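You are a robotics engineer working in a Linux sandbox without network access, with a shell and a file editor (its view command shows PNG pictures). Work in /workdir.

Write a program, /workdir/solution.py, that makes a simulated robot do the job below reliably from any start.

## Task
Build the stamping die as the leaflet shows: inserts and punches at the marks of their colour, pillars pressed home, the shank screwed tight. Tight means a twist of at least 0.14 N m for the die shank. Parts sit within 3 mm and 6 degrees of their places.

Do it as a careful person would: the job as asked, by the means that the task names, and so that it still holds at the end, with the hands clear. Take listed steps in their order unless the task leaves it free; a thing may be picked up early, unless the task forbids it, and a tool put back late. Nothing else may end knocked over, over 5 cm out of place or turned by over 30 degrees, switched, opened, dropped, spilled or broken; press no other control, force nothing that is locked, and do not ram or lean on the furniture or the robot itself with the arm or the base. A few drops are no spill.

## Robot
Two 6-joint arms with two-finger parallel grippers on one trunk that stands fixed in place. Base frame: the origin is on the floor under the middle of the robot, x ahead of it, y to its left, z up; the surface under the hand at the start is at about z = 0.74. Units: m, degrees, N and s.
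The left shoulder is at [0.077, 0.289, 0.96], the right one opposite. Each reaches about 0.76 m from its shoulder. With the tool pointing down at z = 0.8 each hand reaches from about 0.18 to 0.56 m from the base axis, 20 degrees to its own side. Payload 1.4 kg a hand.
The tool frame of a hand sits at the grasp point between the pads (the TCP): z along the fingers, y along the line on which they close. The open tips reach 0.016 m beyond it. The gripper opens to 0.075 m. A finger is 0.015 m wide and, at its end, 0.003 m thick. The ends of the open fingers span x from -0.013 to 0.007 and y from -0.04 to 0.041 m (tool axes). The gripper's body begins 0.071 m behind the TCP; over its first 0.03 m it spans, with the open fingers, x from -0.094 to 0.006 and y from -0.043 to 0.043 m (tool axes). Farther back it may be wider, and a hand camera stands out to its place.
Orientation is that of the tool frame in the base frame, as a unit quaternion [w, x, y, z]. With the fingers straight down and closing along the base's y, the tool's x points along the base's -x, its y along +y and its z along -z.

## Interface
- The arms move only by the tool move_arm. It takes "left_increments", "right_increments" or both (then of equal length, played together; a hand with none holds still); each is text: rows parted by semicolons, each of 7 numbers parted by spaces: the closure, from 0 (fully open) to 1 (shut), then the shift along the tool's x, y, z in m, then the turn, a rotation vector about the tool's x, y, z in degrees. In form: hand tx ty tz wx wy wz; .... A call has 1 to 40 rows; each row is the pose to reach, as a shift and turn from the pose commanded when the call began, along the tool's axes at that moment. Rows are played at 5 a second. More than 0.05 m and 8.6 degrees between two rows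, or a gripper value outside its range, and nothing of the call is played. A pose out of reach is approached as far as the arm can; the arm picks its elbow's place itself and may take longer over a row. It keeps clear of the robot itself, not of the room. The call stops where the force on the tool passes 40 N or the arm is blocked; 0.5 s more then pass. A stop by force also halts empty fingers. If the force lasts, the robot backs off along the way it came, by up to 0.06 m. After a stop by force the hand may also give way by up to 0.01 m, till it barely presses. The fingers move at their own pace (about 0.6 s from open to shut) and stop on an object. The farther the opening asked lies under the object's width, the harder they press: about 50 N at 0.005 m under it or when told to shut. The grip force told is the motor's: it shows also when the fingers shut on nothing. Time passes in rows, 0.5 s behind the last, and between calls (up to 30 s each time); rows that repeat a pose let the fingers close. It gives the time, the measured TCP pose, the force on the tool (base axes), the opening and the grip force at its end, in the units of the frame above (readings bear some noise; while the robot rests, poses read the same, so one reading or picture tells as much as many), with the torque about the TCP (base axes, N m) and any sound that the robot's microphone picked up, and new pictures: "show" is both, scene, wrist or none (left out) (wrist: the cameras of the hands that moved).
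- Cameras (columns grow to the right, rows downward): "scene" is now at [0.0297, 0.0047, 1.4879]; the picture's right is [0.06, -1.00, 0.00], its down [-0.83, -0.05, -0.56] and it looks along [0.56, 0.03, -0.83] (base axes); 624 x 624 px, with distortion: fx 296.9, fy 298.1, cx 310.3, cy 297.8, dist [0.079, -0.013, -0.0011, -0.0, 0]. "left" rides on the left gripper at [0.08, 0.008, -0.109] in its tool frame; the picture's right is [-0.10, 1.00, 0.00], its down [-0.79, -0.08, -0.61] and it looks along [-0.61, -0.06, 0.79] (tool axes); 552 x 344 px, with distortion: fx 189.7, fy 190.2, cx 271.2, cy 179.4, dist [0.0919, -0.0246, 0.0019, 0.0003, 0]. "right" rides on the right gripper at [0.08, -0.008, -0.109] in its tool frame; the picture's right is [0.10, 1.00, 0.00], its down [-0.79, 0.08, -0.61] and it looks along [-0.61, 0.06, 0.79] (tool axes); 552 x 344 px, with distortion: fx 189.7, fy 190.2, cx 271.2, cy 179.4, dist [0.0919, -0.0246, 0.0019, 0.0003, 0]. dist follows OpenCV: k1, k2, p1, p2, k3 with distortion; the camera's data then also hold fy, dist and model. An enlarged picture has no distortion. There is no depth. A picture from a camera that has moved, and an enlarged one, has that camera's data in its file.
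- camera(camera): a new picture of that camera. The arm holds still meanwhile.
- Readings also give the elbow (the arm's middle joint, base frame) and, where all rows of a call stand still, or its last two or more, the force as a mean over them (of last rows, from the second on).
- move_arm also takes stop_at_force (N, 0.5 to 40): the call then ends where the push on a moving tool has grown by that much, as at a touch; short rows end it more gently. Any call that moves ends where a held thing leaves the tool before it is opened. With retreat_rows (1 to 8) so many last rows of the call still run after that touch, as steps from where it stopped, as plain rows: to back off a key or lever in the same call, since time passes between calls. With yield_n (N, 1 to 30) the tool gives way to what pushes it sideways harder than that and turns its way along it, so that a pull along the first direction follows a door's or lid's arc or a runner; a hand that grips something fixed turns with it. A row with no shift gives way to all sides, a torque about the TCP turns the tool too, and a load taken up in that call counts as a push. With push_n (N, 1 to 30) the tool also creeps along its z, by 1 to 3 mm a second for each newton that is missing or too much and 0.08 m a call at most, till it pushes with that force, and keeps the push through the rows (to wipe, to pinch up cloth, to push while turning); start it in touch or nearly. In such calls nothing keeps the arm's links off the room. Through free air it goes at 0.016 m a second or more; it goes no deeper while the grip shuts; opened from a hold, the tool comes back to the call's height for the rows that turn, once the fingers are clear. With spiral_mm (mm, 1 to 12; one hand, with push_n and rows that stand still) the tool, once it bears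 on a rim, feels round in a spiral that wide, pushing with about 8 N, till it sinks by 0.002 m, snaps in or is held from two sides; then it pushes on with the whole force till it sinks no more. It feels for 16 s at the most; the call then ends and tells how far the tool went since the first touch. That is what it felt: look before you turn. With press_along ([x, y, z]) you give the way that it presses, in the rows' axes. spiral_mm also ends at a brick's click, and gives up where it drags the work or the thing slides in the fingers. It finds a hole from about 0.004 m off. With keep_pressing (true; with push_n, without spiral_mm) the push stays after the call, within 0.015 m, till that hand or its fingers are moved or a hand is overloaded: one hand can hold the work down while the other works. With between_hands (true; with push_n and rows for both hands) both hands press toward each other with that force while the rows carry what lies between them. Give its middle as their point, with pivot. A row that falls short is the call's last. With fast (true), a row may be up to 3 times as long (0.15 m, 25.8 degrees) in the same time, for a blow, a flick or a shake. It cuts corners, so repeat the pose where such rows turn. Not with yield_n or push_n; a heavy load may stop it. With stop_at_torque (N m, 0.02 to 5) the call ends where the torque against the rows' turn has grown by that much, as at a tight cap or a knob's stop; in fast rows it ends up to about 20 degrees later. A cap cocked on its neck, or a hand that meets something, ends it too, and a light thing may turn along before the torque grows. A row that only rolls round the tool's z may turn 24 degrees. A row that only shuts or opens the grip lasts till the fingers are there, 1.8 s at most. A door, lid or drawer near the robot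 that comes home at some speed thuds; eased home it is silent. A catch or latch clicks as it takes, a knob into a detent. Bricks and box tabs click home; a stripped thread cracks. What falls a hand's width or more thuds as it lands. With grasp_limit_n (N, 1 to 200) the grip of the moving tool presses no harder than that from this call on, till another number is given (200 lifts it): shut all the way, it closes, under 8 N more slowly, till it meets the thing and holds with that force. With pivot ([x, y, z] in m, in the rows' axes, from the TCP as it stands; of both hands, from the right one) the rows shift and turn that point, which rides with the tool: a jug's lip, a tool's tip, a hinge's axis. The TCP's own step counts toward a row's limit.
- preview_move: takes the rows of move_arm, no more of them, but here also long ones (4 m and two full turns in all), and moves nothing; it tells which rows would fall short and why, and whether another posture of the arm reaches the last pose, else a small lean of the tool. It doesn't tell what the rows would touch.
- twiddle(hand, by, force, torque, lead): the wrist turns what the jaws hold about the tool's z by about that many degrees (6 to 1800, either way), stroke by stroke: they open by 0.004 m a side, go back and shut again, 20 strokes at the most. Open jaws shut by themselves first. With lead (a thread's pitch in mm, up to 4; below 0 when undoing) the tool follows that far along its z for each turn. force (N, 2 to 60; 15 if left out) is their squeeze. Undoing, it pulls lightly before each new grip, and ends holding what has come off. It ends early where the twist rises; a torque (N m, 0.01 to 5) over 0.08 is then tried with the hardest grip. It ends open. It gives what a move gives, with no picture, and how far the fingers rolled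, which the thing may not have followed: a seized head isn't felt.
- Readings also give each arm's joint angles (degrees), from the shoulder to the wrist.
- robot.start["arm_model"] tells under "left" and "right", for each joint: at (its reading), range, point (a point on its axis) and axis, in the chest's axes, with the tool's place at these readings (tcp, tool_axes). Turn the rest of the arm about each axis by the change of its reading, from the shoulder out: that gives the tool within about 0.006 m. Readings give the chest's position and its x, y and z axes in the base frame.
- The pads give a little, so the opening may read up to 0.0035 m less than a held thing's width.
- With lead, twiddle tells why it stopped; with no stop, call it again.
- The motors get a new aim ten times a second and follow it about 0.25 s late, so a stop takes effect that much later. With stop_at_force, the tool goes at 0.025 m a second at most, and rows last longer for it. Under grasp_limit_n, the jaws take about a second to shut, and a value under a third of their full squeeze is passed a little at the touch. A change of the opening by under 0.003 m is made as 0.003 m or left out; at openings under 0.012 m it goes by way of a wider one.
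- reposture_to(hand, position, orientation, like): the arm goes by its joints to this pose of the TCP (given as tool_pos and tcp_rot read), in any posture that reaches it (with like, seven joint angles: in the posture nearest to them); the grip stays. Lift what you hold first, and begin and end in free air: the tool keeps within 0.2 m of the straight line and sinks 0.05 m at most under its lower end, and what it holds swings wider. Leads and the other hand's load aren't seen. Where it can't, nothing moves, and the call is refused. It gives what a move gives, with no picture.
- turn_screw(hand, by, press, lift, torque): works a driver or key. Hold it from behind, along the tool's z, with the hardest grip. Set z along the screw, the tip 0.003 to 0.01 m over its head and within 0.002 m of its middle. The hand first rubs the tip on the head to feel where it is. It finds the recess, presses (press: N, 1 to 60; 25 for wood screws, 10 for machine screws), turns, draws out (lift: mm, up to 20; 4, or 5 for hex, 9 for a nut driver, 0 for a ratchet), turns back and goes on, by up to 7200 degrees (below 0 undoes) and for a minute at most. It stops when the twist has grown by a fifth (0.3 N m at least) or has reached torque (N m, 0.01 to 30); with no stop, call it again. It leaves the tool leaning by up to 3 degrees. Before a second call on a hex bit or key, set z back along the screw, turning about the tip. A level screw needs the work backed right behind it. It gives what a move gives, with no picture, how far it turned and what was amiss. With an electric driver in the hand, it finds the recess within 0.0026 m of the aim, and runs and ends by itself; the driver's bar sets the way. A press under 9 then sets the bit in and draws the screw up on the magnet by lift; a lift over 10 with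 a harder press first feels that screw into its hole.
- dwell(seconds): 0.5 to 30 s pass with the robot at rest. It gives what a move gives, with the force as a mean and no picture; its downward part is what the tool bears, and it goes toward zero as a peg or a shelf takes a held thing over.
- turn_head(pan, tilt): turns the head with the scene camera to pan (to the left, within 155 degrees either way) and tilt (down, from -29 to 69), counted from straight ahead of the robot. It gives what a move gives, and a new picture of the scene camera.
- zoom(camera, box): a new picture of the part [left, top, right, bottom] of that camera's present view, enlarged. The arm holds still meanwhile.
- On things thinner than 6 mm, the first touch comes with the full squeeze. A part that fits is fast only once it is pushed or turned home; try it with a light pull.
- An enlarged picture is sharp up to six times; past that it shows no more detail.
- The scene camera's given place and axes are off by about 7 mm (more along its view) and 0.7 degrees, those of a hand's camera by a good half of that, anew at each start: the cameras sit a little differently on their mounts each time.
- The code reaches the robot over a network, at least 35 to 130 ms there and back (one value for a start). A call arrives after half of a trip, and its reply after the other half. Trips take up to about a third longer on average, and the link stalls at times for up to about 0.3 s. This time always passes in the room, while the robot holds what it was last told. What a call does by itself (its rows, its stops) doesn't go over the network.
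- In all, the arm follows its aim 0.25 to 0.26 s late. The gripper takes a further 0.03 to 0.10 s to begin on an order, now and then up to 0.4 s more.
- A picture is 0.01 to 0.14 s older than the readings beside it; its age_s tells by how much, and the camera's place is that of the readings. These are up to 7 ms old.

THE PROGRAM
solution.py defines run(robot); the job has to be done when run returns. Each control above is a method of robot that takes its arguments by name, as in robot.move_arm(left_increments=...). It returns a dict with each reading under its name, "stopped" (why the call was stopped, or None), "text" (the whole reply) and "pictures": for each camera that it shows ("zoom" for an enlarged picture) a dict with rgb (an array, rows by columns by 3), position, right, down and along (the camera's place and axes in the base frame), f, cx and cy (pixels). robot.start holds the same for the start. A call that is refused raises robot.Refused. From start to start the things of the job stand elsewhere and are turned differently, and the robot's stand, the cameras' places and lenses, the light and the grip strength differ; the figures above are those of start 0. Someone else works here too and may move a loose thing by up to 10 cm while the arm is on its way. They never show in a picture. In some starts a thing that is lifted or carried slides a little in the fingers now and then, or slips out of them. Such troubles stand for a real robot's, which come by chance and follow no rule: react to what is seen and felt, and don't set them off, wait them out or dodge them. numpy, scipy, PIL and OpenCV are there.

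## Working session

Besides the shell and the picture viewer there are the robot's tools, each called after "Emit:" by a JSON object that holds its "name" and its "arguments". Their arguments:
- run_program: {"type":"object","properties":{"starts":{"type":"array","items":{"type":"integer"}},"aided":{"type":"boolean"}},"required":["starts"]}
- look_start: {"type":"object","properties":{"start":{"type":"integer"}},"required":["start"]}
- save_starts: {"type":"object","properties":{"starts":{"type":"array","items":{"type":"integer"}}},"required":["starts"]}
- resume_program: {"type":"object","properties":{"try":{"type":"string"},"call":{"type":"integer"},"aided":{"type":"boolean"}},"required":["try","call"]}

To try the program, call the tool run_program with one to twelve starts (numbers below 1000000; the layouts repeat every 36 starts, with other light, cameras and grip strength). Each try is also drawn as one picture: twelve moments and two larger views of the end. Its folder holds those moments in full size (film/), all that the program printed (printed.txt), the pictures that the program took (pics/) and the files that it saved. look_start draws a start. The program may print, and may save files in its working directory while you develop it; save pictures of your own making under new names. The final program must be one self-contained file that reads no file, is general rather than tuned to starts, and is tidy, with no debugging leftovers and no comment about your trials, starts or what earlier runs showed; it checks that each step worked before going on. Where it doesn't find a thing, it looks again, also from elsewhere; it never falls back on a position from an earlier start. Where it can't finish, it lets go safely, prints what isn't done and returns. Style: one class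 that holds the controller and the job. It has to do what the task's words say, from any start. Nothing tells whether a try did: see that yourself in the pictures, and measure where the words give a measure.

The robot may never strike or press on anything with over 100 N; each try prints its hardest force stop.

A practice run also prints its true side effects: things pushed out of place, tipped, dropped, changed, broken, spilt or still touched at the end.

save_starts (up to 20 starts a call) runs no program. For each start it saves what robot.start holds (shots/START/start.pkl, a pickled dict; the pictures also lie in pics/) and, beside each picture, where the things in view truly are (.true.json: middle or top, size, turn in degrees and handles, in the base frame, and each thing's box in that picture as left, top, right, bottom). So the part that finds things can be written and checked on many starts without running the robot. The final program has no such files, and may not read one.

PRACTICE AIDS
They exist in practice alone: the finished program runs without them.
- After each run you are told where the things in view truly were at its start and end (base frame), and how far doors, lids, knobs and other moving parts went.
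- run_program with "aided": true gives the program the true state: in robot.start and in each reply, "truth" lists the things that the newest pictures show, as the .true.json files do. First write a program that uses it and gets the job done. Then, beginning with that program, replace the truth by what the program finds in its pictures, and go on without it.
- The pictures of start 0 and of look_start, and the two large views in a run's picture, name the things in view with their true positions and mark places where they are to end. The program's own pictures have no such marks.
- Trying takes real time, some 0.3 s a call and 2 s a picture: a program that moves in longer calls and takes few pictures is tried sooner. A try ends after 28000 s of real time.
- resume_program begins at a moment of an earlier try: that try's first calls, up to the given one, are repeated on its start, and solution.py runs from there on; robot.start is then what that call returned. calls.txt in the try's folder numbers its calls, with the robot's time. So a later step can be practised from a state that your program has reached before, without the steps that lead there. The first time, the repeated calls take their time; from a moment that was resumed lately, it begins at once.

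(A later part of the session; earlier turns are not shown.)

```bash
cd /workdir; ls; ls src dev runs 2>/dev/null | head -100; wc -l src/*.py; cat src/a_geometry.py src/b_shapes.py
```

```text
dev
lay.py
out
pics
runs
shots
solution.py
src
start0
dev:
__pycache__
c1.py
c2.py
cal0.py
cfg.py
ex.py
f1.py
g1.py
harness.py
k1.py
kin.py
lib.py
m1.py
m2.py
m3.py
mont.py
reach.py
s1.py
s2.py
s3.py
s4.py
s5.py
s6.py
s7.py
s8.py
s9.py
t1.py
t2.py
t3.py
t4.py
t5.py
t6.py
t7.py
t8.py
t9.py
tools.py
trace.py
tt
tune.py
vf.py

runs:
002_start1
003_start0
004_start0
005_start0
005_start3
006_start0
007_start0
008_start0
008_start1
008_start2
008_start3
008_start4
008_start5
008_start6
008_start7
008_start8
009_start0
010_start0
011_start0
012_start0
013_start0
014_start0
015_start0
016_start0
017_start0
018_start0
018_start1
018_start3
019_start0
020_start0
021_start0
022_start0
023_start0
024_start0
025_start0
026_start0
027_start2

src:
a_geometry.py
b_shapes.py
c_vision.py
d_robot.py
e_look.py
f_handle.py
g_job.py
  113 src/a_geometry.py
  179 src/b_shapes.py
  228 src/c_vision.py
  299 src/d_robot.py
  222 src/e_look.py
  195 src/f_handle.py
  124 src/g_job.py
 1360 total
"""Builds the stamping die shown on the leaflet. Lengths are in mm, angles in degrees, forces in N."""

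import itertools
from types import SimpleNamespace as Record

import cv2
import numpy as np
from scipy.optimize import least_squares, linear_sum_assignment
from scipy.spatial import ConvexHull
from scipy.spatial.transform import Rotation

inv = np.linalg.inv
norm = np.linalg.norm
TABLE = 740.0
UP = np.array([0.0, 0.0, 1.0])


# ---------------------------------------------------------------- poses (4 x 4, or stacks of them)

def motion(vector):
    """The pose made of a shift and a rotation vector."""
    vector = np.asarray(vector, float)
    flat = vector.reshape(-1, 6)
    pose = np.tile(np.eye(4), (len(flat), 1, 1))
    pose[:, :3, :3] = Rotation.from_rotvec(np.radians(flat[:, 3:])).as_matrix()
    pose[:, :3, 3] = flat[:, :3]
    return pose.reshape(vector.shape[:-1] + (4, 4))


def vector_of(pose):
    """The inverse of motion."""
    spin = Rotation.from_matrix(pose[..., :3, :3].reshape(-1, 3, 3)).as_rotvec()
    return np.concatenate([pose[..., :3, 3], np.degrees(spin).reshape(pose.shape[:-2] + (3,))], -1)


def at(x=0.0, y=0.0, z=0.0, roll=0.0, pitch=0.0, yaw=0.0):
    """A shift and a turn about one of the axes."""
    return motion(np.stack(np.broadcast_arrays(x, y, z, roll, pitch, yaw), -1))


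def carry(pose, points):
    return np.asarray(points, float) @ np.swapaxes(pose[..., :3, :3], -1, -2) + pose[..., None, :3, 3]


def heading(pose):
    return np.degrees(np.arctan2(pose[1, 0], pose[0, 0]))


def unit(vectors):
    return vectors / np.maximum(norm(vectors, axis=-1, keepdims=True), 1e-9)


# ---------------------------------------------------------------- arm kinematics

SHOULDERS = {"left": np.array([60.0, 300.0, 960.0]), "right": np.array([60.0, -300.0, 960.0])}
JOINT_LOW = np.array([-140, -84, 24, -84, -80, -113])
JOINT_HIGH = np.array([140, 114, 170, 84, 80, 113])
JOINT_AXES = (2, 1, 1, 1, 0, 2)
LINKS = np.array([[0, 0, 0], [20, 0, 0], [0, 0, 264], [-60, 0, 245], [0, 0, 74], [0, 0, 0], [44, 0, 166.3]])


def frames(hand, joints):
    """The frames of the six joints and, last, of the tool."""
    joints = np.asarray(joints, float)
    chain = [at(*SHOULDERS[hand])]
    for index, axis in enumerate(JOINT_AXES):
        step = np.zeros(joints.shape)
        step[..., :3], step[..., 3 + axis] = LINKS[index], joints[..., index]
        chain.append(chain[-1] @ motion(step))
    return chain[1:] + [chain[-1] @ at(*LINKS[-1])]


def forward(hand, joints):
    return frames(hand, joints)[-1]


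def inverse(hand, pose):
    """Joint angles for tool poses, elbow up; NaN where the arm is too short."""
    across, along = pose[..., :3, 0], pose[..., :3, 2]
    wrist = pose[..., :3, 3] - pose[..., :3, :3] @ LINKS[-1] - SHOULDERS[hand]
    swing = np.arctan2(wrist[..., 1], wrist[..., 0])
    outward = np.stack([np.cos(swing), np.sin(swing), 0 * swing], -1)
    pitch = np.arctan2((along * outward).sum(-1), -along[..., 2])
    radius = np.hypot(wrist[..., 0], wrist[..., 1]) - LINKS[1, 0] - LINKS[4, 2] * np.sin(pitch)
    height = wrist[..., 2] + LINKS[4, 2] * np.cos(pitch)
    upper, fore, span = LINKS[2, 2], norm(LINKS[3]), np.hypot(radius, height)
    with np.errstate(invalid="ignore"):
        lift = np.arctan2(radius, height) - np.arccos((upper**2 + span**2 - fore**2) / (2 * upper * span))
        elbow = np.arccos((span**2 - upper**2 - fore**2) / (2 * upper * fore)) - np.arctan2(*LINKS[3, ::2])
        lean = -np.arcsin((along * np.cross(UP, outward)).sum(-1))
    back = -outward * np.cos(pitch)[..., None] - UP * np.sin(pitch)[..., None]
    roll = np.arctan2((np.cross(back, across) * along).sum(-1), (back * across).sum(-1))
    return np.degrees(np.stack([swing, lift, elbow, np.pi - pitch - lift - elbow, lean, roll], -1))


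def slack(joints):
    """The distance to the nearest joint limit; negative beyond it or out of reach."""
    return np.nan_to_num(np.minimum(joints - JOINT_LOW, JOINT_HIGH - joints).min(-1), nan=-99)


def jacobian(hand, joints):
    """Shift of the tool (mm) and its turn (rad) for each radian of each joint."""
    chain = frames(hand, joints)
    axes = np.stack([frame[..., :3, axis] for frame, axis in zip(chain, JOINT_AXES)], -2)
    arms = np.stack([chain[-1][..., :3, 3] - frame[..., :3, 3] for frame in chain[:-1]], -2)
    return np.concatenate([np.cross(axes, arms), axes], -1)


def pointing(yaw, tilt):
    """Fingers down, closing across the heading yaw, and leaning forward by tilt."""
    return at(yaw=yaw) @ at(pitch=180 - np.asarray(tilt, float))


# ---------------------------------------------------------------- shapes
# A shape has convex solids (to hide things and to collide with), edges (point, direction)
# and spots of known colour (point, normal, colour). Its origin is the middle of its underside.

COLOURS = ("table", "red", "yellow", "blue", "grey", "black", "bronze")


def outline(length, width, radius, z=0.0, centre=(0, 0)):
    """The corners of a rounded rectangle; a circle where the radius is half the width."""
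    arc = np.radians(np.linspace(0, 90, 9 if radius > 4.5 else 3))
    quarters = [np.c_[sx * (length / 2 - radius) + radius * np.cos(arc + k * np.pi / 2),
                      sy * (width / 2 - radius) + radius * np.sin(arc + k * np.pi / 2), 0 * arc]
                for k, (sx, sy) in enumerate([(1, 1), (-1, 1), (-1, -1), (1, -1)])]
    return np.vstack(quarters) + [*centre, z]


def trace(corners, step):
    """Points and directions at even steps round a closed polygon."""
    sides = np.roll(corners, -1, 0) - corners
    ends = np.cumsum(norm(sides, axis=1))
    count = max(int(ends[-1] / step), 8)
    way = (np.arange(count) + 0.5) * ends[-1] / count
    side = np.searchsorted(ends, way)
    directions = unit(sides[side])
    return np.c_[corners[side] + sides[side] - directions * (ends[side] - way)[:, None], directions]


def solid(corners, crisp=True):
    """A convex body; its silhouette is a usable edge if it is crisp."""
    planes = np.unique(ConvexHull(corners).equations.round(3), axis=0)
    if len(planes) > 18:
        angles = np.arange(16) * np.pi / 8
        normals = np.vstack([np.c_[np.cos(angles), np.sin(angles), 0 * angles], UP, -UP])
        planes = np.c_[normals, -(corners @ normals.T).max(0)]
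    return Record(solids=[Record(corners=corners, planes=planes, crisp=crisp)])


def rim(length, width, radius, z, centre=(0, 0)):
    return Record(edges=[trace(outline(length, width, radius, z, centre), 1.0 + length / 60)])


def spots(colour, length, width, radius, z, centre=(0, 0), facing=0):
    """A ring of spots on a level face, or on one that faces outward (1) or inward (-1)."""
    ring = trace(outline(length, width, radius, z, centre), (length + width) / 12 + 1)
    normals = facing * np.cross(ring[:, 3:], UP) if facing else np.tile(UP, (len(ring), 1))
    return Record(spots=[np.c_[ring[:, :3], normals, np.full(len(ring), COLOURS.index(colour))]])


def join(*pieces):
    return Record(**{key: [item for piece in pieces for item in getattr(piece, key, [])]
                     for key in ("solids", "edges", "spots")})


def block(length, width, radius, low, high, top=None, side=None, bevel=0.0, centre=(0, 0), crisp=True):
    """An upright prism with the colours of its top and sides; bare metal sides have none."""
    face = (length - 2 * bevel, width - 2 * bevel, max(radius - bevel, 0))
    corners = [outline(*face, high, centre)] + [outline(length, width, radius, z, centre) for z in (low, high - bevel)]
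    inset = min(width / 10, 2.5)
    pieces = [solid(np.vstack(corners), crisp)]
    if top:
        pieces.append(spots(top, face[0] - 2 * inset, face[1] - 2 * inset, max(face[2] - inset, 0), high, centre))
    if side:
        pieces += [spots(side, length, width, radius, low + (high - low) * share, centre, 1) for share in (0.25, 0.75)]
    return join(*pieces)


def patch(colour, length, width, z, centre):
    return join(rim(length, width, 0.8, z, centre), spots(colour, length * 0.7, width * 0.4, 0, z, centre))


def halo(length, width, radius, high, gap=3.0):
    """The table that shows round a thing: beyond its top and before its foot."""
    ring = (length + 2 * gap, width + 2 * gap, radius + gap)
    return join(spots("table", *ring, high, facing=-1), spots("table", *ring, 0, facing=1))


STATIONS = (-39, -13, 13, 39)
MARKS = ("red", "yellow", "blue", "grey")
MARK_ROW = -37.1
POSTS = (-66, 66)
SLOTS = (-22.1, 22.1)
RACK_PLACES = (-126, -84, -42, 0, 42, 84, 126)
FINGER = np.array([(15, -6.7, 2.7), (-12.2, -26.3, 7.5), (-40, -46, 19), (-68, -66, 25)])  # z, back edge, thickness


def plate(colour, thickness, mouth, openings, side=None):
    return join(block(166, 56, 4, 0, thickness, colour, side, crisp=bool(side)), rim(165.4, 55.4, 4, thickness),
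                *[rim(mouth, mouth, mouth / 2, thickness, (x, 0)) for x in POSTS], *openings, halo(166, 56, 4, thickness))


def insert(colour):
    return join(block(21, 25, 1.2, 0, 17, crisp=False), block(21, 25, 1.2, 17, 25, side=colour, bevel=0.6),
                *[patch(colour, 19, 5.3, 25, (0, y)) for y in (-8.9, 8.9)], halo(21, 25, 1.2, 25))


def punch(colour):
    return join(block(9, 13, 1, 0, 55, crisp=False), block(15, 19, 1, 55, 67, colour, colour, bevel=0.3),
                rim(14.6, 18.6, 1, 67))


def fingers(opening):
    """Both fingers in the tool's frame, each a thin tip on a thick root, with their outlines."""
    pieces = []
    for side in (-1, 1):
        def corner(level, back, outer):
            z, rear, thickness = FINGER[level]
            return [rear if back else 6, side * (opening / 2 + outer * thickness), z]

        for levels in ((0, 1), (1, 2, 3)):
            pieces.append(solid(np.array([corner(*key) for key in itertools.product(levels, (0, 1), (0, 1))]), False))
        line = [corner(*key) for key in ((1, 1, 0), (0, 1, 0), (0, 0, 0), (0, 0, 1), (1, 0, 1), (2, 0, 1))]
        pieces.append(Record(edges=[trace(np.array(line + line[-2:0:-1]), 2.0)]))
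    return join(*pieces)


def leaflet():
    """A board that leans back from its lower edge, with the prop behind it."""
    board = at(pitch=-60)
    corners = np.vstack([carry(board, outline(305, 428, 0, 0, (152.5, 0))), outline(170, 428, 0, 0, (85, 0))])
    paper = carry(board, trace(outline(60, 420, 0, 0, (34, 0)), 20)[:, :3])
    table = [(-6, y, 0) for y in range(-200, 201, 20)] + [(x, y, 0) for x in range(0, 40, 5) for y in (-222, 222)]
    marks = [np.c_[points, np.tile([*UP, COLOURS.index(colour)], (len(points), 1))]
             for points, colour in ((paper, "grey"), (table, "table"))]
    return join(solid(corners), Record(spots=marks))


def skin(shape, step):
    """Points all over the surfaces of a shape's solids, about a step apart."""
    points = []
    for piece in shape.solids:
        for triangle in piece.corners[ConvexHull(piece.corners).simplices]:
            count = int(np.ptp(triangle, axis=0).max() / step) + 1
            shares = [(i, j, count - i - j) for i in range(count + 1) for j in range(count + 1 - i)]
            points.append(np.array(shares) / count @ triangle)
    points = np.vstack(points)
    return points[np.unique(np.round(points / (0.7 * step)), axis=0, return_index=True)[1]]


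def clearance(points, bodies, enough=25.0):
    """The smallest gap between the points and the bodies, up to enough."""
    points = points.reshape(-1, 3)
    gap = enough
    for shape, pose in bodies:
        corners = carry(pose, np.vstack([piece.corners for piece in shape.solids]))
        near = points[points[:, 2] < corners[:, 2].max() + enough]
        near = carry(inv(pose), near[((near > corners.min(0) - enough) & (near < corners.max(0) + enough)).all(1)])
        for piece in shape.solids:
            gap = (near @ piece.planes[:, :3].T + piece.planes[:, 3]).max(1).min(initial=gap)
    return gap


PUNCH_SLOTS = [rim(11.3, 15.3, 1.2, 10, (x, 0)) for x in STATIONS]
SHAPES = {
    "shoe": join(block(196, 92, 4, 0, 24, "grey", crisp=False), rim(195.3, 91.2, 4, 24), halo(196, 92, 4, 24),
                 *[rim(23, 27.2, 2, 24, (x, 0)) for x in STATIONS],
                 *[rim(102.2, 12.3, 2, 24, (0, y)) for y in SLOTS],
                 *[rim(15.8, 15.8, 7.9, 24, (x, 0)) for x in POSTS],
                 *[rim(15.8, 8.9, 0.8, 24, (x, MARK_ROW)) for x in STATIONS]),
    "rack": join(block(294, 30, 1.5, 4, 32, "grey", "grey", bevel=0.5), block(294, 46, 2, 0, 4), halo(294, 46, 2, 4)),
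    "leaflet": leaflet(),
    "guide": join(block(100, 10, 0.5, 0, 28, "black", "black"), rim(99.6, 9.6, 0.5, 28), halo(100, 10, 0, 28)),
    "pillar": join(block(14, 14, 7, 0, 116, bevel=2), rim(10, 10, 5, 116)),
    "stripper": plate("grey", 10, 17, PUNCH_SLOTS),
    "holder": plate("black", 10, 23.5, PUNCH_SLOTS, "black"),
    "top plate": plate("blue", 14, 17, [rim(12.8, 12.8, 6.4, 14)], "blue"),
    "spring": join(block(26, 26, 13, 0, 32, "red", "red"), rim(15.4, 15.4, 7.7, 32), halo(26, 26, 13, 32)),
    "bush": join(block(28, 28, 14, 0, 3.5, "bronze"), block(21, 21, 10.5, 3.5, 22, "bronze", bevel=1.2),
                 rim(15.4, 15.4, 7.7, 22), rim(28, 28, 14, 3.5), halo(28, 28, 14, 3.5)),
    "shank": join(block(10, 10, 5, 0, 11, crisp=False), block(27.5, 27.5, 13.75, 11, 26, side="black"),
                  block(20, 20, 10, 26, 48, bevel=1.5), rim(17, 17, 8.5, 48)),
    **{colour + " insert": insert(colour) for colour in MARKS},
    **{colour + " punch": punch(colour) for colour in MARKS},
}
PALM = join(block(100, 92, 10, -130, -69, centre=(-44, 0)), block(76, 76, 38, -205, -130, centre=(-44, 0)),
            block(44, 50, 4, -140, -92, centre=(84, 0)), block(70, 24, 2, -140, -112, centre=(35, 0)))
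PALM_SKIN = skin(PALM, 12)
TRUNK = (block(235, 830, 5, 865, 897, centre=(38, 0)), at())
```

```bash
cd /workdir; cat src/c_vision.py
```

```text
# ---------------------------------------------------------------- vision
# A view has a picture, the camera's pose and its pinhole figures. A body is (shape, pose).

def project(view, points):
    local = (points - view.pose[:3, 3]) @ view.pose[:3, :3]
    return view.centre + view.focal * local[..., :2] / np.maximum(local[..., 2:], 1.0)


def inside(view, pixels, border=0):
    return ((pixels >= border) & (pixels <= np.array(view.rgb.shape[1::-1]) - 1 - border)).all(-1)


def read_maps(maps, layers, pixels):
    columns, rows = np.moveaxis((pixels + 0.5).astype(np.int32), -1, 0)
    return maps[layers, rows.clip(0, maps.shape[1] - 1), columns.clip(0, maps.shape[2] - 1)]


def colour_maps(image):
    """How much each pixel looks like each of COLOURS, from 0 to 1."""
    hue, saturation, value = cv2.split(cv2.cvtColor(image, cv2.COLOR_RGB2HSV))

    def above(values, low, high):
        return np.clip((values - low) / (high - low), 0, 1)

    def tint(middle, width):
        return above(np.abs((hue - middle + 180) % 360 - 180), width + 8, width) * above(saturation, 0.28, 0.42)

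    green = image[..., 1][(tint(160, 22) > 0.5) & (value > 50)]
    level = np.median(green) if green.size > 0.05 * hue.size else 110.0
    lit = above(value / level, 0.42, 0.58)
    return np.stack([tint(160, 24) * above(value / level, 0.3, 0.45), tint(357, 14) * above(value, 25, 45),
                     tint(50, 8) * above(value / level, 0.7, 1.0), tint(214, 16) * lit,
                     above(saturation, 0.36, 0.22) * lit, 1 - lit, tint(45, 25) * above(value, 15, 30)])


def edge_maps(image):
    """Edge strength for eight directions of the edge's normal."""
    dx, dy = (cv2.Sobel(image, cv2.CV_32F, *order, scale=1 / 8) for order in ((1, 0), (0, 1)))
    xx, xy, yy = (np.einsum("ijk,ijk->ij", a, b) for a, b in ((dx, dx), (dx, dy), (dy, dy)))
    turns = [(float(np.cos(angle)), float(np.sin(angle))) for angle in np.arange(8) * np.pi / 8]
    maps = [np.tanh(np.sqrt(np.abs(c * c * xx + 2 * c * s * xy + s * s * yy)) / 11) for c, s in turns]
    return [np.maximum(maps[k] - 0.7 * maps[k - 4], 0) for k in range(8)]


def hidden(points, eye, bodies, margin):
    """Which points lie behind one of the bodies, grown by the margin."""
    blocked = np.zeros(len(points), bool)
    for shape, pose in bodies:
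        local = carry(inv(pose), np.vstack([points, eye]))
        for piece in shape.solids:
            heights = local @ piece.planes[:, :3].T + piece.planes[:, 3] - margin
            start, rise = heights[:-1], heights[-1] - heights[:-1]
            crossing = -start / np.where(np.abs(rise) < 1e-9, 1e-9, rise)
            entry = np.where(rise <= -1e-9, crossing, 0).max(1, initial=0)
            blocked |= entry < np.where(rise > -1e-9, crossing, 1).min(1, initial=1)
    return blocked


def cover(view, bodies, grow=2):
    """The pixels that the bodies take up."""
    mask = np.zeros(view.rgb.shape[:2], np.uint8)
    for shape, pose in bodies:
        for piece in shape.solids:
            corners = carry(pose, piece.corners)
            depths = (corners - view.pose[:3, 3]) @ view.pose[:3, 2] - 20
            ahead, behind = corners[depths > 0], corners[depths <= 0]
            shares = depths[depths > 0][:, None] / (depths[depths > 0][:, None] - depths[depths <= 0])
            cuts = ahead[:, None] + shares[..., None] * (behind - ahead[:, None])
            if len(ahead):
                pixels = project(view, np.vstack([ahead, cuts.reshape(-1, 3)]))
                cv2.fillConvexPoly(mask, cv2.convexHull(pixels.round().astype(np.int32)), 1)
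    return cv2.dilate(mask, np.ones((2 * grow + 1,) * 2, np.uint8)) > 0


def visible_edges(view, bodies, others):
    """Points and directions of the bodies' rims and silhouettes that the view shows."""
    found = []
    for shape, pose in bodies:
        edges = list(shape.edges)
        for piece in shape.solids:
            if piece.crisp:
                pixels = project(view, carry(pose, piece.corners)).astype(np.float32)
                hull = piece.corners[cv2.convexHull(pixels, returnPoints=False)[:, 0]]
                edges.append(trace(hull, 1.0 + np.ptp(hull, axis=0).max() / 60))
        found += [np.c_[carry(pose, edge[:, :3]), edge[:, 3:] @ pose[:3, :3].T] for edge in edges]
    edges = np.vstack(found)
    edges = edges[inside(view, project(view, edges[:, :3]), 4)]
    eye = view.pose[:3, 3]
    return edges[~hidden(edges[:, :3], eye, bodies, -0.45) & ~hidden(edges[:, :3], eye, others, 0.8)]


def linearise(view, edges, pivot):
    """The edges' pixels and normals, and how the pixels follow a small motion about the pivot."""
    pixels = project(view, edges[:, :3])
    normals = unit(project(view, edges[:, :3] + 0.1 * edges[:, 3:]) - pixels)[:, ::-1] * [-1, 1]
    moved = project(view, carry(pivot @ motion(0.01 * np.eye(6)) @ inv(pivot), edges[:, :3]))
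    return pixels, normals, (moved - pixels) / 0.01


def nearest_edges(image, pixels, normals, width):
    """The offset along each normal to the most likely edge, and that edge's strength."""
    offsets = np.linspace(-2.5, 2.5, 41) * width
    along = normals[:, None, ::-1] * [-1, 1]

    def profile(shift):
        grid = pixels[:, None] + (offsets + shift)[:, None] * normals[:, None]
        return sum(cv2.remap(image, (grid + k * along).astype(np.float32), None, cv2.INTER_LINEAR,
                             borderMode=cv2.BORDER_REPLICATE) for k in (-1, 0, 1)) / 3

    slope = norm(profile(1) - profile(-1), axis=2) / 2
    before, middle, after = slope[:, :-2], slope[:, 1:-1], slope[:, 2:]
    peaks = np.tanh(middle / 10) * ((middle >= before) & (middle > after))
    best = np.arange(len(pixels)), (peaks * np.exp(-0.5 * (offsets[1:-1] / width) ** 2)).argmax(1)
    bend = np.maximum(2 * middle - before - after, 1e-6)[best]
    between = np.clip(0.5 * (after - before)[best] / bend, -0.5, 0.5)
    return offsets[1:-1][best[1]] + between * (offsets[1] - offsets[0]), peaks[best]


def align(view, bodies, others, pivot, spread):
    """Moves the bodies as one, about the pivot and within the spread, onto the picture's edges.

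    Gives that move, the share of their edges that the picture bears out, and the information gained.
    """
    spread = np.asarray(spread, float)
    best = Record(move=np.eye(4), support=0.0, merit=-np.inf, information=np.zeros((6, 6)))
    edges = visible_edges(view, bodies, others)
    if len(edges) < 12:
        return best
    scale = view.focal / np.median(norm(edges[:, :3] - view.pose[:3, 3], axis=1))
    pixels, normals, slopes = linearise(view, edges[::len(edges) // 250 + 1], pivot)
    layers = np.round(np.arctan2(normals[:, 1], normals[:, 0]) * 8 / np.pi).astype(int) % 8
    random = np.random.default_rng(0)
    stray = np.sqrt(np.mean(np.sum((spread[:, None] * (slopes * normals).sum(2)) ** 2, 0)))
    guesses = random.normal(size=(3000, 6))
    corner = np.maximum(pixels.min(0) - 5 * stray - 8, 0).astype(int)
    end = (pixels.max(0) + 5 * stray + 8).astype(int)
    for step in (0.4, 0.25, 0.15, 0.08):
        blur = max(0.4 * step * stray, 0.3 * scale, 1.0)
        maps = np.stack([cv2.GaussianBlur(layer[corner[1]:end[1], corner[0]:end[0]], (0, 0), blur) for layer in view.edges])
        scores = read_maps(maps, layers, pixels - corner + np.tensordot(guesses * spread, slopes, 1)).mean(1)
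        leaders = guesses[np.argsort(-scores * np.exp(-0.006 * (guesses**2).sum(1)))[:30]]
        guesses = np.vstack([leaders, np.repeat(leaders, 40, 0) + step * random.normal(size=(1200, 6))])
    noise = np.hypot(0.4, 0.15 * scale)
    for state in (guesses[0] * spread, np.zeros(6)):
        for count, width in enumerate(np.array([4, 3, 2.2, 1.6, 1.6, 1.6]) * noise):
            move = pivot @ motion(state) @ inv(pivot)
            if count in (0, 3):
                edges = visible_edges(view, [(shape, move @ pose) for shape, pose in bodies], others)
                rest = np.c_[carry(inv(move), edges[:, :3]), edges[:, 3:] @ move[:3, :3]]
            if len(rest) < 12:
                break
            edges = np.c_[carry(move, rest[:, :3]), rest[:, 3:] @ move[:3, :3].T]
            pixels, normals, slopes = linearise(view, edges, move @ pivot)
            slopes = (slopes * normals).sum(2).T
            offsets, strength = nearest_edges(view.smooth, pixels, normals, width)
            change = np.zeros(6)
            for _ in range(3):
                weights = strength / (1 + ((offsets - slopes @ change) / (0.6 * width)) ** 2) ** 2
                weights *= min(1.0, 8 / np.sqrt(len(edges)) / 2.5) / noise**2
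                information = slopes.T * weights @ slopes
                change = np.linalg.solve(information + np.diag(spread**-2),
                                         slopes.T @ (weights * offsets) - state / spread**2)
            state = vector_of(motion(state) @ motion(change))
        else:
            support = np.mean(strength * np.exp(-0.5 * ((offsets - slopes @ change) / (1.5 * noise)) ** 2))
            merit = support - 0.004 * np.sum((state / spread) ** 2)
            if merit > best.merit:
                best = Record(move=pivot @ motion(state) @ inv(pivot), support=support, merit=merit,
                              information=information)
    return best


def likeness(view, maps, shape, poses):
    """How well the colours in the picture suit the shape at each pose, from 0 to 1."""
    marks = np.vstack(shape.spots)
    points = carry(poses, marks[:, :3])
    normals = marks[:, 3:6] @ np.swapaxes(poses[..., :3, :3], -1, -2)
    facing = (normals * (view.pose[:3, 3] - points)).sum(-1) > 0
    pixels, colours = project(view, points), marks[:, 6].astype(int)
    values = np.where(inside(view, pixels), read_maps(maps, colours, pixels), 0.4)
    groups = (colours[:, None] == np.unique(colours)).astype(float)
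    shares = ((values * facing) @ groups + 0.25) / (facing @ groups + 0.5)
    return np.exp(np.log(shares).mean(-1))


def masked_maps(view, others):
    """Colour maps that say nothing either way where other things are."""
    maps = view.colours.copy()
    maps[:, cover(view, others)] = 0.4
    return maps


def search(view, maps, shape, low, high, yaws):
    """Likely poses, best first, of a shape that stands on the table between two corners."""
    marks = np.vstack(shape.spots)
    own = marks[marks[:, 6] > 0]
    length, width = np.ptp(own[:, :2], axis=0)
    step = np.clip(min(length, width) / 4, 4.0, 14.0)
    places = np.stack(np.meshgrid(*[np.arange(a, b, step) for a, b in zip(low, high)]), -1).reshape(-1, 2)
    middle = project(view, np.c_[places, np.full(len(places), TABLE + own[:, 2].mean())])
    scale = view.focal / norm(view.pose[:3, 3] - [*places.mean(0), TABLE])
    window = int(np.clip(width, 16, 90) * scale) + 1
    near = cv2.blur(np.float32(maps[np.bincount(own[:, 6].astype(int)).argmax()] > 0.5), (window, window))
    places = places[inside(view, middle) & (read_maps(near[None], 0, middle) > 0.12)]
    if not len(places):
        return []

    def rate(poses, layers=maps):
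        return np.concatenate([likeness(view, layers, shape, poses[k:k + 500]) for k in range(0, len(poses), 500)])

    states = np.vstack([np.c_[places, np.full(len(places), yaw)] for yaw in yaws])
    poses = at(states[:, 0], states[:, 1], TABLE, yaw=states[:, 2])
    brush = np.ones((int((step + length / 16) * scale) | 1,) * 2, np.uint8)
    scores, seeds = rate(poses, np.stack([0.7 * cv2.dilate(layer, brush) + 0.3 * layer for layer in maps])), []
    while len(seeds) < 12 and scores.max() > 0:
        seeds.append(poses[scores.argmax()])
        scores[(np.abs(states - states[scores.argmax()]) < [2.5 * step, 2.5 * step, 38]).all(1)] = 0
    seeds, random = np.array(seeds), np.random.default_rng(0)
    spread = np.array([max(step, length / 6), max(step, width / 6), 0, 0, 0, 15])
    for share in (0.8, 0.6, 0.8, 0.4, 0.6, 0.3, 0.15, 0.06):
        steps = share * spread * random.normal(size=(60, 6)) * (random.random((60, 6)) < 0.6)
        trials = seeds[:, None] @ motion(np.vstack([np.zeros(6), steps]))
        scores = rate(trials.reshape(-1, 4, 4)).reshape(len(seeds), -1)
        seeds = trials[np.arange(len(seeds)), scores.argmax(1)]
    order = np.argsort(-scores.max(1))
    return list(zip(scores.max(1)[order], seeds[order]))
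```

```bash
cd /workdir; cat src/d_robot.py
```

```text
# ---------------------------------------------------------------- the robot and the job

STIFFNESS = np.array([80.0, 80.0, 80.0, 10.0, 10.0, 10.0])  # N m for each radian
FRICTION = np.array([0.2, 0.38, 0.22, 0.2, 0.2, 0.15])  # degrees that a joint stays behind its aim
OPEN = 75.0
SLACK = 4.0  # how much wider than a part the fingers open to let go
APPROACH = 50.0  # how far short of a part the hand stops to look
HOVER = 16.0  # how far over a rim a held part stops for a look
RESTING = (3, 3, 3, 0.4, 0.4, 4)  # how far a thing on the table may be from a rough match
SCENE_SPREAD = (3, 3, 5, 0.7, 0.7, 3)
ARM_SPREAD = (3, 3, 2, 0.3, 0.6, 0.1, *[2.0] * 6, 1.5, 1.5, 1.5, 0.4, 0.4, 0.4)  # errors of base, joints and tool
BASE_LEAN = (0, 0, 0, 0, -0.9, 0)
BENCH = (124, -620), (820, 850)
GRID = 5.0
HEADINGS = {"leaflet": range(-40, 41, 5), "rack": range(-120, -59, 5), "shoe": range(0, 360, 15), "spring": [0], "bush": [0]}
RACKED = {"pillar": 5, **{colour + " punch": 5 for colour in MARKS}, "shank": 23}  # heights of their lower ends
LOOSE = ("stripper", "top plate", "holder", "guide", "guide", "spring", "spring", "bush", "bush",
         *(colour + " insert" for colour in MARKS))


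def handling(width, height, depth, seat=0, rims=(), round_=False, weight=0.0, push=4.0, tilts=range(-10, 26, 5), hosts=(),
             skews=(0,)):
    """How a kind of part is gripped and fitted.

    The fingers close on its width and reach down from its top by depth. It rests at the height seat
    above the bench, and on its way down it has to pass rims that belong to the hosts.
    """
    return Record(width=width, height=height, depth=depth, seat=seat, rims=rims, weight=weight, push=push, tilts=tilts,
                  skews=skews, rise=max(rims, default=0) - seat + HOVER, turns=np.arange(0, 360, 15 if round_ else 180))


HANDLING = {
    "shoe": handling(32, 24, 10),
    "guide": handling(10, 28, 7, 8, (24,), weight=2),
    "pillar": handling(14, 116, 34, 8, (24,), True, 1.4, 28),
    "stripper": handling(56, 10, 8.5, 36, (124,), weight=6.8),
    "spring": handling(26, 32, 15, 46, (124,), True, 0.4, 2),
    "bush": handling(21, 22, 12, 78, (124,), True, 0.4, 2),
    "holder": handling(56, 10, 8.5, 82, (124, 100), weight=6.4),
    "top plate": handling(56, 14, 11, 104, (124,), weight=9.8),
    "shank": handling(27.5, 48, 33, 107, (118,), True, 1.3, tilts=[0], hosts=("top plate",)),
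    **{colour + " insert": handling(25, 25, 8, 8, (24,), weight=1, skews=(0, 90)) for colour in MARKS},
    **{colour + " punch": handling(19, 67, 10, 37, (92, 46), weight=0.7, hosts=("holder",)) for colour in MARKS},
}


def read_pose(position, matrix):
    left, _, right = np.linalg.svd(matrix)
    pose = at(*1000 * np.asarray(position))
    pose[:3, :3] = left @ right
    return pose


def camera_pose(picture):
    return read_pose(picture["position"], np.transpose([picture["right"], picture["down"], picture["along"]]))


def make_view(rgb, pose, focal, centre, **more):
    smooth = cv2.GaussianBlur(rgb.astype(np.float32), (0, 0), 0.7)
    return Record(rgb=rgb, smooth=smooth, colours=colour_maps(smooth), edges=edge_maps(smooth),
                  pose=pose, focal=focal, centre=np.asarray(centre), **more)


def body(part):
    return SHAPES[part.kind], part.pose


def corners_of(bodies):
    return np.vstack([carry(pose, piece.corners) for shape, pose in bodies for piece in shape.solids])


def upright(pose):
    """A frame at the same place and heading whose z is vertical."""
    return at(*pose[:3, 3], yaw=heading(pose))


def grounded(pose, view):
    """The pose slid along the line of sight until it stands flat on the table."""
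    sight = pose[:3, 3] - view.pose[:3, 3]
    return at(*(pose[:3, 3] + sight * (TABLE - pose[2, 3]) / sight[2]), yaw=heading(pose))


class Part:
    """A thing on the bench; its state is loose, racked, held or fitted."""

    def __init__(self, kind, pose=None, state="loose"):
        self.kind, self.pose, self.state, self.seat = kind, pose, state, np.eye(4)


class Trouble(Exception):
    """A step did not work."""


def grips(kind, tilt, skew=0):
    """The tool's poses in a part's frame, one for each turn that leaves the part the same."""
    how, lean = HANDLING[kind], np.radians(tilt)
    pads = how.height - how.depth + how.depth / 2 * np.cos(lean) + 6.4 * abs(np.sin(lean))
    return at(z=pads) @ pointing(how.turns + skew, tilt) @ at(z=how.depth / 2 - FINGER[0, 0])


def strain(joints):
    """How awkward a posture is; infinite where the arm cannot take it."""
    margins = np.nan_to_num(np.minimum(joints - JOINT_LOW, JOINT_HIGH - joints), nan=-99)
    cost = (np.clip(1 - margins / [20, 15, 30, 15, 30, 15], 0, 1) ** 2).sum(-1) * 2 + (joints[..., 5] / 250) ** 2
    return np.where(margins.min(-1) > 2, cost, np.inf)


def eased(count):
    """Shares of a way, with a gentle start and end."""
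    share = np.arange(1, count + 1) / count
    return share - 0.6 * np.sin(2 * np.pi * share) / (2 * np.pi)


class DieBuilder:
    """Finds the parts, learns the errors of arms and cameras, and builds the die step by step."""

    def __init__(self, robot):
        self.robot = robot
        self.reading = robot.start
        self.lenses = {name: {key: value for key, value in picture.items() if key != "rgb"} | {"size": picture["rgb"].shape[1::-1]}
                       for name, picture in robot.start["pictures"].items()}
        self.scene_error = np.eye(4)
        self.scene_pose = camera_pose(self.lenses["scene"])
        self.arms = {}
        for hand in SHOULDERS:
            mount = inv(self.read_tool(hand)) @ camera_pose(self.lenses[hand])
            self.arms[hand] = Record(mount=mount, eye=mount, base=np.eye(4), offsets=np.zeros(6), tip=np.eye(4),
                                     aim=self.joints(hand), lag=np.zeros(6), trim=np.zeros(6), force=np.zeros(3),
                                     lost=False, opening=OPEN, held=None)
        self.parts = [Part(kind) for kind in ("leaflet", "rack", "shoe", *LOOSE)]
        self.rack, self.shoe = self.parts[1:3]
        self.sightings = []
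        self.stations = {}
        self.mat = None
        self.heard = ""

    # ---- where the hands are

    def read_tool(self, hand):
        matrix = Rotation.from_quat(np.roll(self.reading[hand + "_tcp_rot"], -1)).as_matrix()
        return read_pose(self.reading[hand + "_tool_pos"], matrix)

    def joints(self, hand):
        return inverse(hand, self.read_tool(hand))

    def tool(self, hand, joints=None):
        """The true pose of the tool at these joint readings, by default the present ones."""
        arm = self.arms[hand]
        return arm.base @ forward(hand, (self.joints(hand) if joints is None else joints) + arm.offsets) @ arm.tip

    def joints_for(self, hand, pose):
        arm = self.arms[hand]
        return inverse(hand, inv(arm.base) @ pose @ inv(arm.tip)) - arm.offsets

    def width(self, hand):
        return 1000 * self.reading[hand + "_opening"]

    # ---- moving

    def play(self, hand, aims, **options):
        """Sends joint aims as rows."""
        arm = self.arms[hand]
        for first in range(0, len(aims), 24):
            chunk = np.asarray(aims[first:first + 24])
            steps = vector_of(inv(forward(hand, arm.aim)) @ forward(hand, chunk)) * [1e-3, 1e-3, 1e-3, 1, 1, 1]
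            text = ";".join(" ".join(f"{value:.6f}" for value in (1 - arm.opening / OPEN, *step)) for step in steps)
            self.reading = self.robot.move_arm(**{hand + "_increments": text}, **options)
            arm.aim = chunk[-1]
            self.heard += self.reading.get("heard") or ""
            if self.reading["stopped"] or "out of reach" in self.reading["text"]:
                arm.aim, arm.force, arm.lost = self.joints(hand), np.zeros(3), True
                raise Trouble(self.reading["stopped"] or "a move fell short")

    def regain(self, hand):
        """Makes the arm's aim known again after a call that ended early or moved the arm by itself."""
        arm, pose = self.arms[hand], self.read_tool(hand)
        try:
            self.reading = self.robot.reposture_to(hand=hand, position=list(pose[:3, 3] / 1000), orientation=list(
                np.roll(Rotation.from_matrix(pose[:3, :3]).as_quat(), 1)))
        except self.robot.Refused:
            return
        arm.aim, arm.lost = inverse(hand, pose), False

    def give(self, hand, joints, force):
        """How far the joints give while the tool exerts this force."""
        torque = (jacobian(hand, joints)[..., :3] * np.asarray(force)[..., None, :]).sum(-1) / 1000
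        return np.degrees(torque / STIFFNESS)

    def follow(self, hand, path, force=None, free=True):
        """Takes the joints along a path, allowing for friction and for the force that the tool is to exert."""
        arm = self.arms[hand]
        force = arm.force if force is None else np.asarray(force, float)
        place, lags = self.joints(hand), []
        for joints in path:
            moving = np.abs(joints - place) > 0.1
            arm.lag = np.where(moving, np.sign(joints - place) * FRICTION, arm.lag)
            place = np.where(moving, joints, place)
            lags.append(arm.lag + arm.trim)
        forces = np.linspace(arm.force, force, len(path) + 1)[1:]
        arm.force = force
        self.play(hand, self.limited(hand, path + self.give(hand, path, forces) + lags))
        if free:
            arm.trim = np.clip(arm.trim + 0.35 * (path[-1] - self.joints(hand)), -1.5, 1.5)

    def limited(self, hand, aims):
        """The aims, with more put in wherever a step would be too long for one row."""
        aims = np.vstack([self.arms[hand].aim, aims])
        poses = forward(hand, aims)
        steps = vector_of(inv(poses[:-1]) @ poses[1:])
        counts = np.maximum(norm(steps[:, :3], axis=1) / 45, norm(steps[:, 3:], axis=1) / 6.5).astype(int) + 1
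        return np.vstack([np.linspace(a, b, count + 1)[1:] for a, b, count in zip(aims, aims[1:], counts)])

    def line(self, hand, start, goal, pace):
        """Joints along a straight way of the tool, at so many mm a row."""
        way = vector_of(inv(start) @ goal)
        count = int(max(norm(way[:3]), 6 * norm(way[3:])) / pace) + 2
        return self.joints_for(hand, start @ motion(eased(count)[:, None] * way))

    def glide(self, hand, goal, pace=8.0, force=None, free=True):
        path = self.line(hand, self.tool(hand), goal, pace)
        if slack(path).min() < -4:
            raise Trouble("a straight move leaves the arm's reach")
        self.follow(hand, path, force, free)

    def miss(self, hand, goal, point=(0, 0, 0)):
        """How far a point that rides with the tool is from where the goal would have it."""
        return (carry(self.tool(hand), [point]) - carry(goal, [point]))[0]

    def set_opening(self, hand, opening):
        arm = self.arms[hand]
        arm.opening = float(np.clip(opening, 0, OPEN))
        self.play(hand, [arm.aim])

    # ---- keeping clear

    def obstacles(self, *leave_out):
        return [TRUNK] + [body(part) for part in self.parts
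                          if part.pose is not None and part.state != "held" and all(part is not p for p in leave_out)]

    def hand_skin(self, hand, opening=None):
        arm = self.arms[hand]
        points = [PALM_SKIN, skin(fingers(self.width(hand) if opening is None else opening), 5)]
        if arm.held and opening is None:
            points.append(carry(arm.grip, skin(SHAPES[arm.held.kind], 7)))
        return np.vstack(points)

    def routes(self, hand, start, goal):
        """Joint paths from start to goal, from the direct one to ones that draw up and in at both ends."""
        def drawn(joints, rise):
            pose = self.tool(hand, joints)
            inward = unit((SHOULDERS[hand] - pose[:3, 3]) * [1, 1, 0])
            options = self.joints_for(hand, at(*(rise * UP + np.arange(0, 200, 20)[:, None] * inward).T) @ pose)
            return options[np.argmax(slack(options) > 3)] if (slack(options) > 3).any() else joints

        low = min(self.tool(hand, joints)[2, 3] for joints in (start, goal))
        for height in (None, low + 40, low + 80, 915, 955, 1000, 1050):
            stops = [start, goal]
            if height:
                stops[1:1] = [drawn(joints, max(height - self.tool(hand, joints)[2, 3], 0)) for joints in stops]
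            lengths = np.cumsum([0] + [np.abs((b - a) * [1, 1, 0.8, 0.6, 0.6, 0.6]).max() + 1e-3 for a, b in zip(stops, stops[1:])])
            way = eased(int(lengths[-1] / 2.6) + 2) * lengths[-1]
            yield np.transpose([np.interp(way, lengths, column) for column in np.transpose(stops)])

    def room(self, hand, joints, points, obstacles, floor=TABLE):
        """The least gap that the hand's points and the forearm keep at these joints."""
        arm = self.arms[hand]
        chain = arm.base @ np.array(frames(hand, np.atleast_2d(joints) + arm.offsets))
        cloud = carry(chain[-1] @ arm.tip, points)
        forearm = carry(chain[2], np.linspace([-60, 0, 60], LINKS[3], 8))
        return min(clearance(cloud, obstacles), cloud[..., 2].min() - floor, clearance(forearm, obstacles[1:], 65) - 40)

    def travel(self, hand, goal):
        """Goes to a pose through free air."""
        if self.arms[hand].lost:
            self.regain(hand)
        start, end = self.joints(hand), self.joints_for(hand, goal)
        if slack(end) < -2:
            raise Trouble("a pose is out of reach")
        points, obstacles = self.hand_skin(hand), self.obstacles()
        wanted = min(18, 0.8 * self.room(hand, np.array([start, end]), points, obstacles))
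        best, widest = None, -np.inf
        for path in self.routes(hand, start, end):
            room = self.room(hand, path, points, obstacles)
            if room > widest:
                best, widest = path, room
            if room >= wanted:
                break
        if widest < min(wanted, 2):
            raise Trouble("there is no free way to a pose")
        self.follow(hand, best)

    def use(self, working):
        """Takes the other hands out of the way and out of the scene camera's view."""
        for hand, shoulder in SHOULDERS.items():
            side = np.sign(shoulder[1])
            goal = at(130, side * 590, 1000) @ pointing(side * 50, 0)
            if hand != working and norm(self.miss(hand, goal)) > 50:
                self.travel(hand, goal)
```

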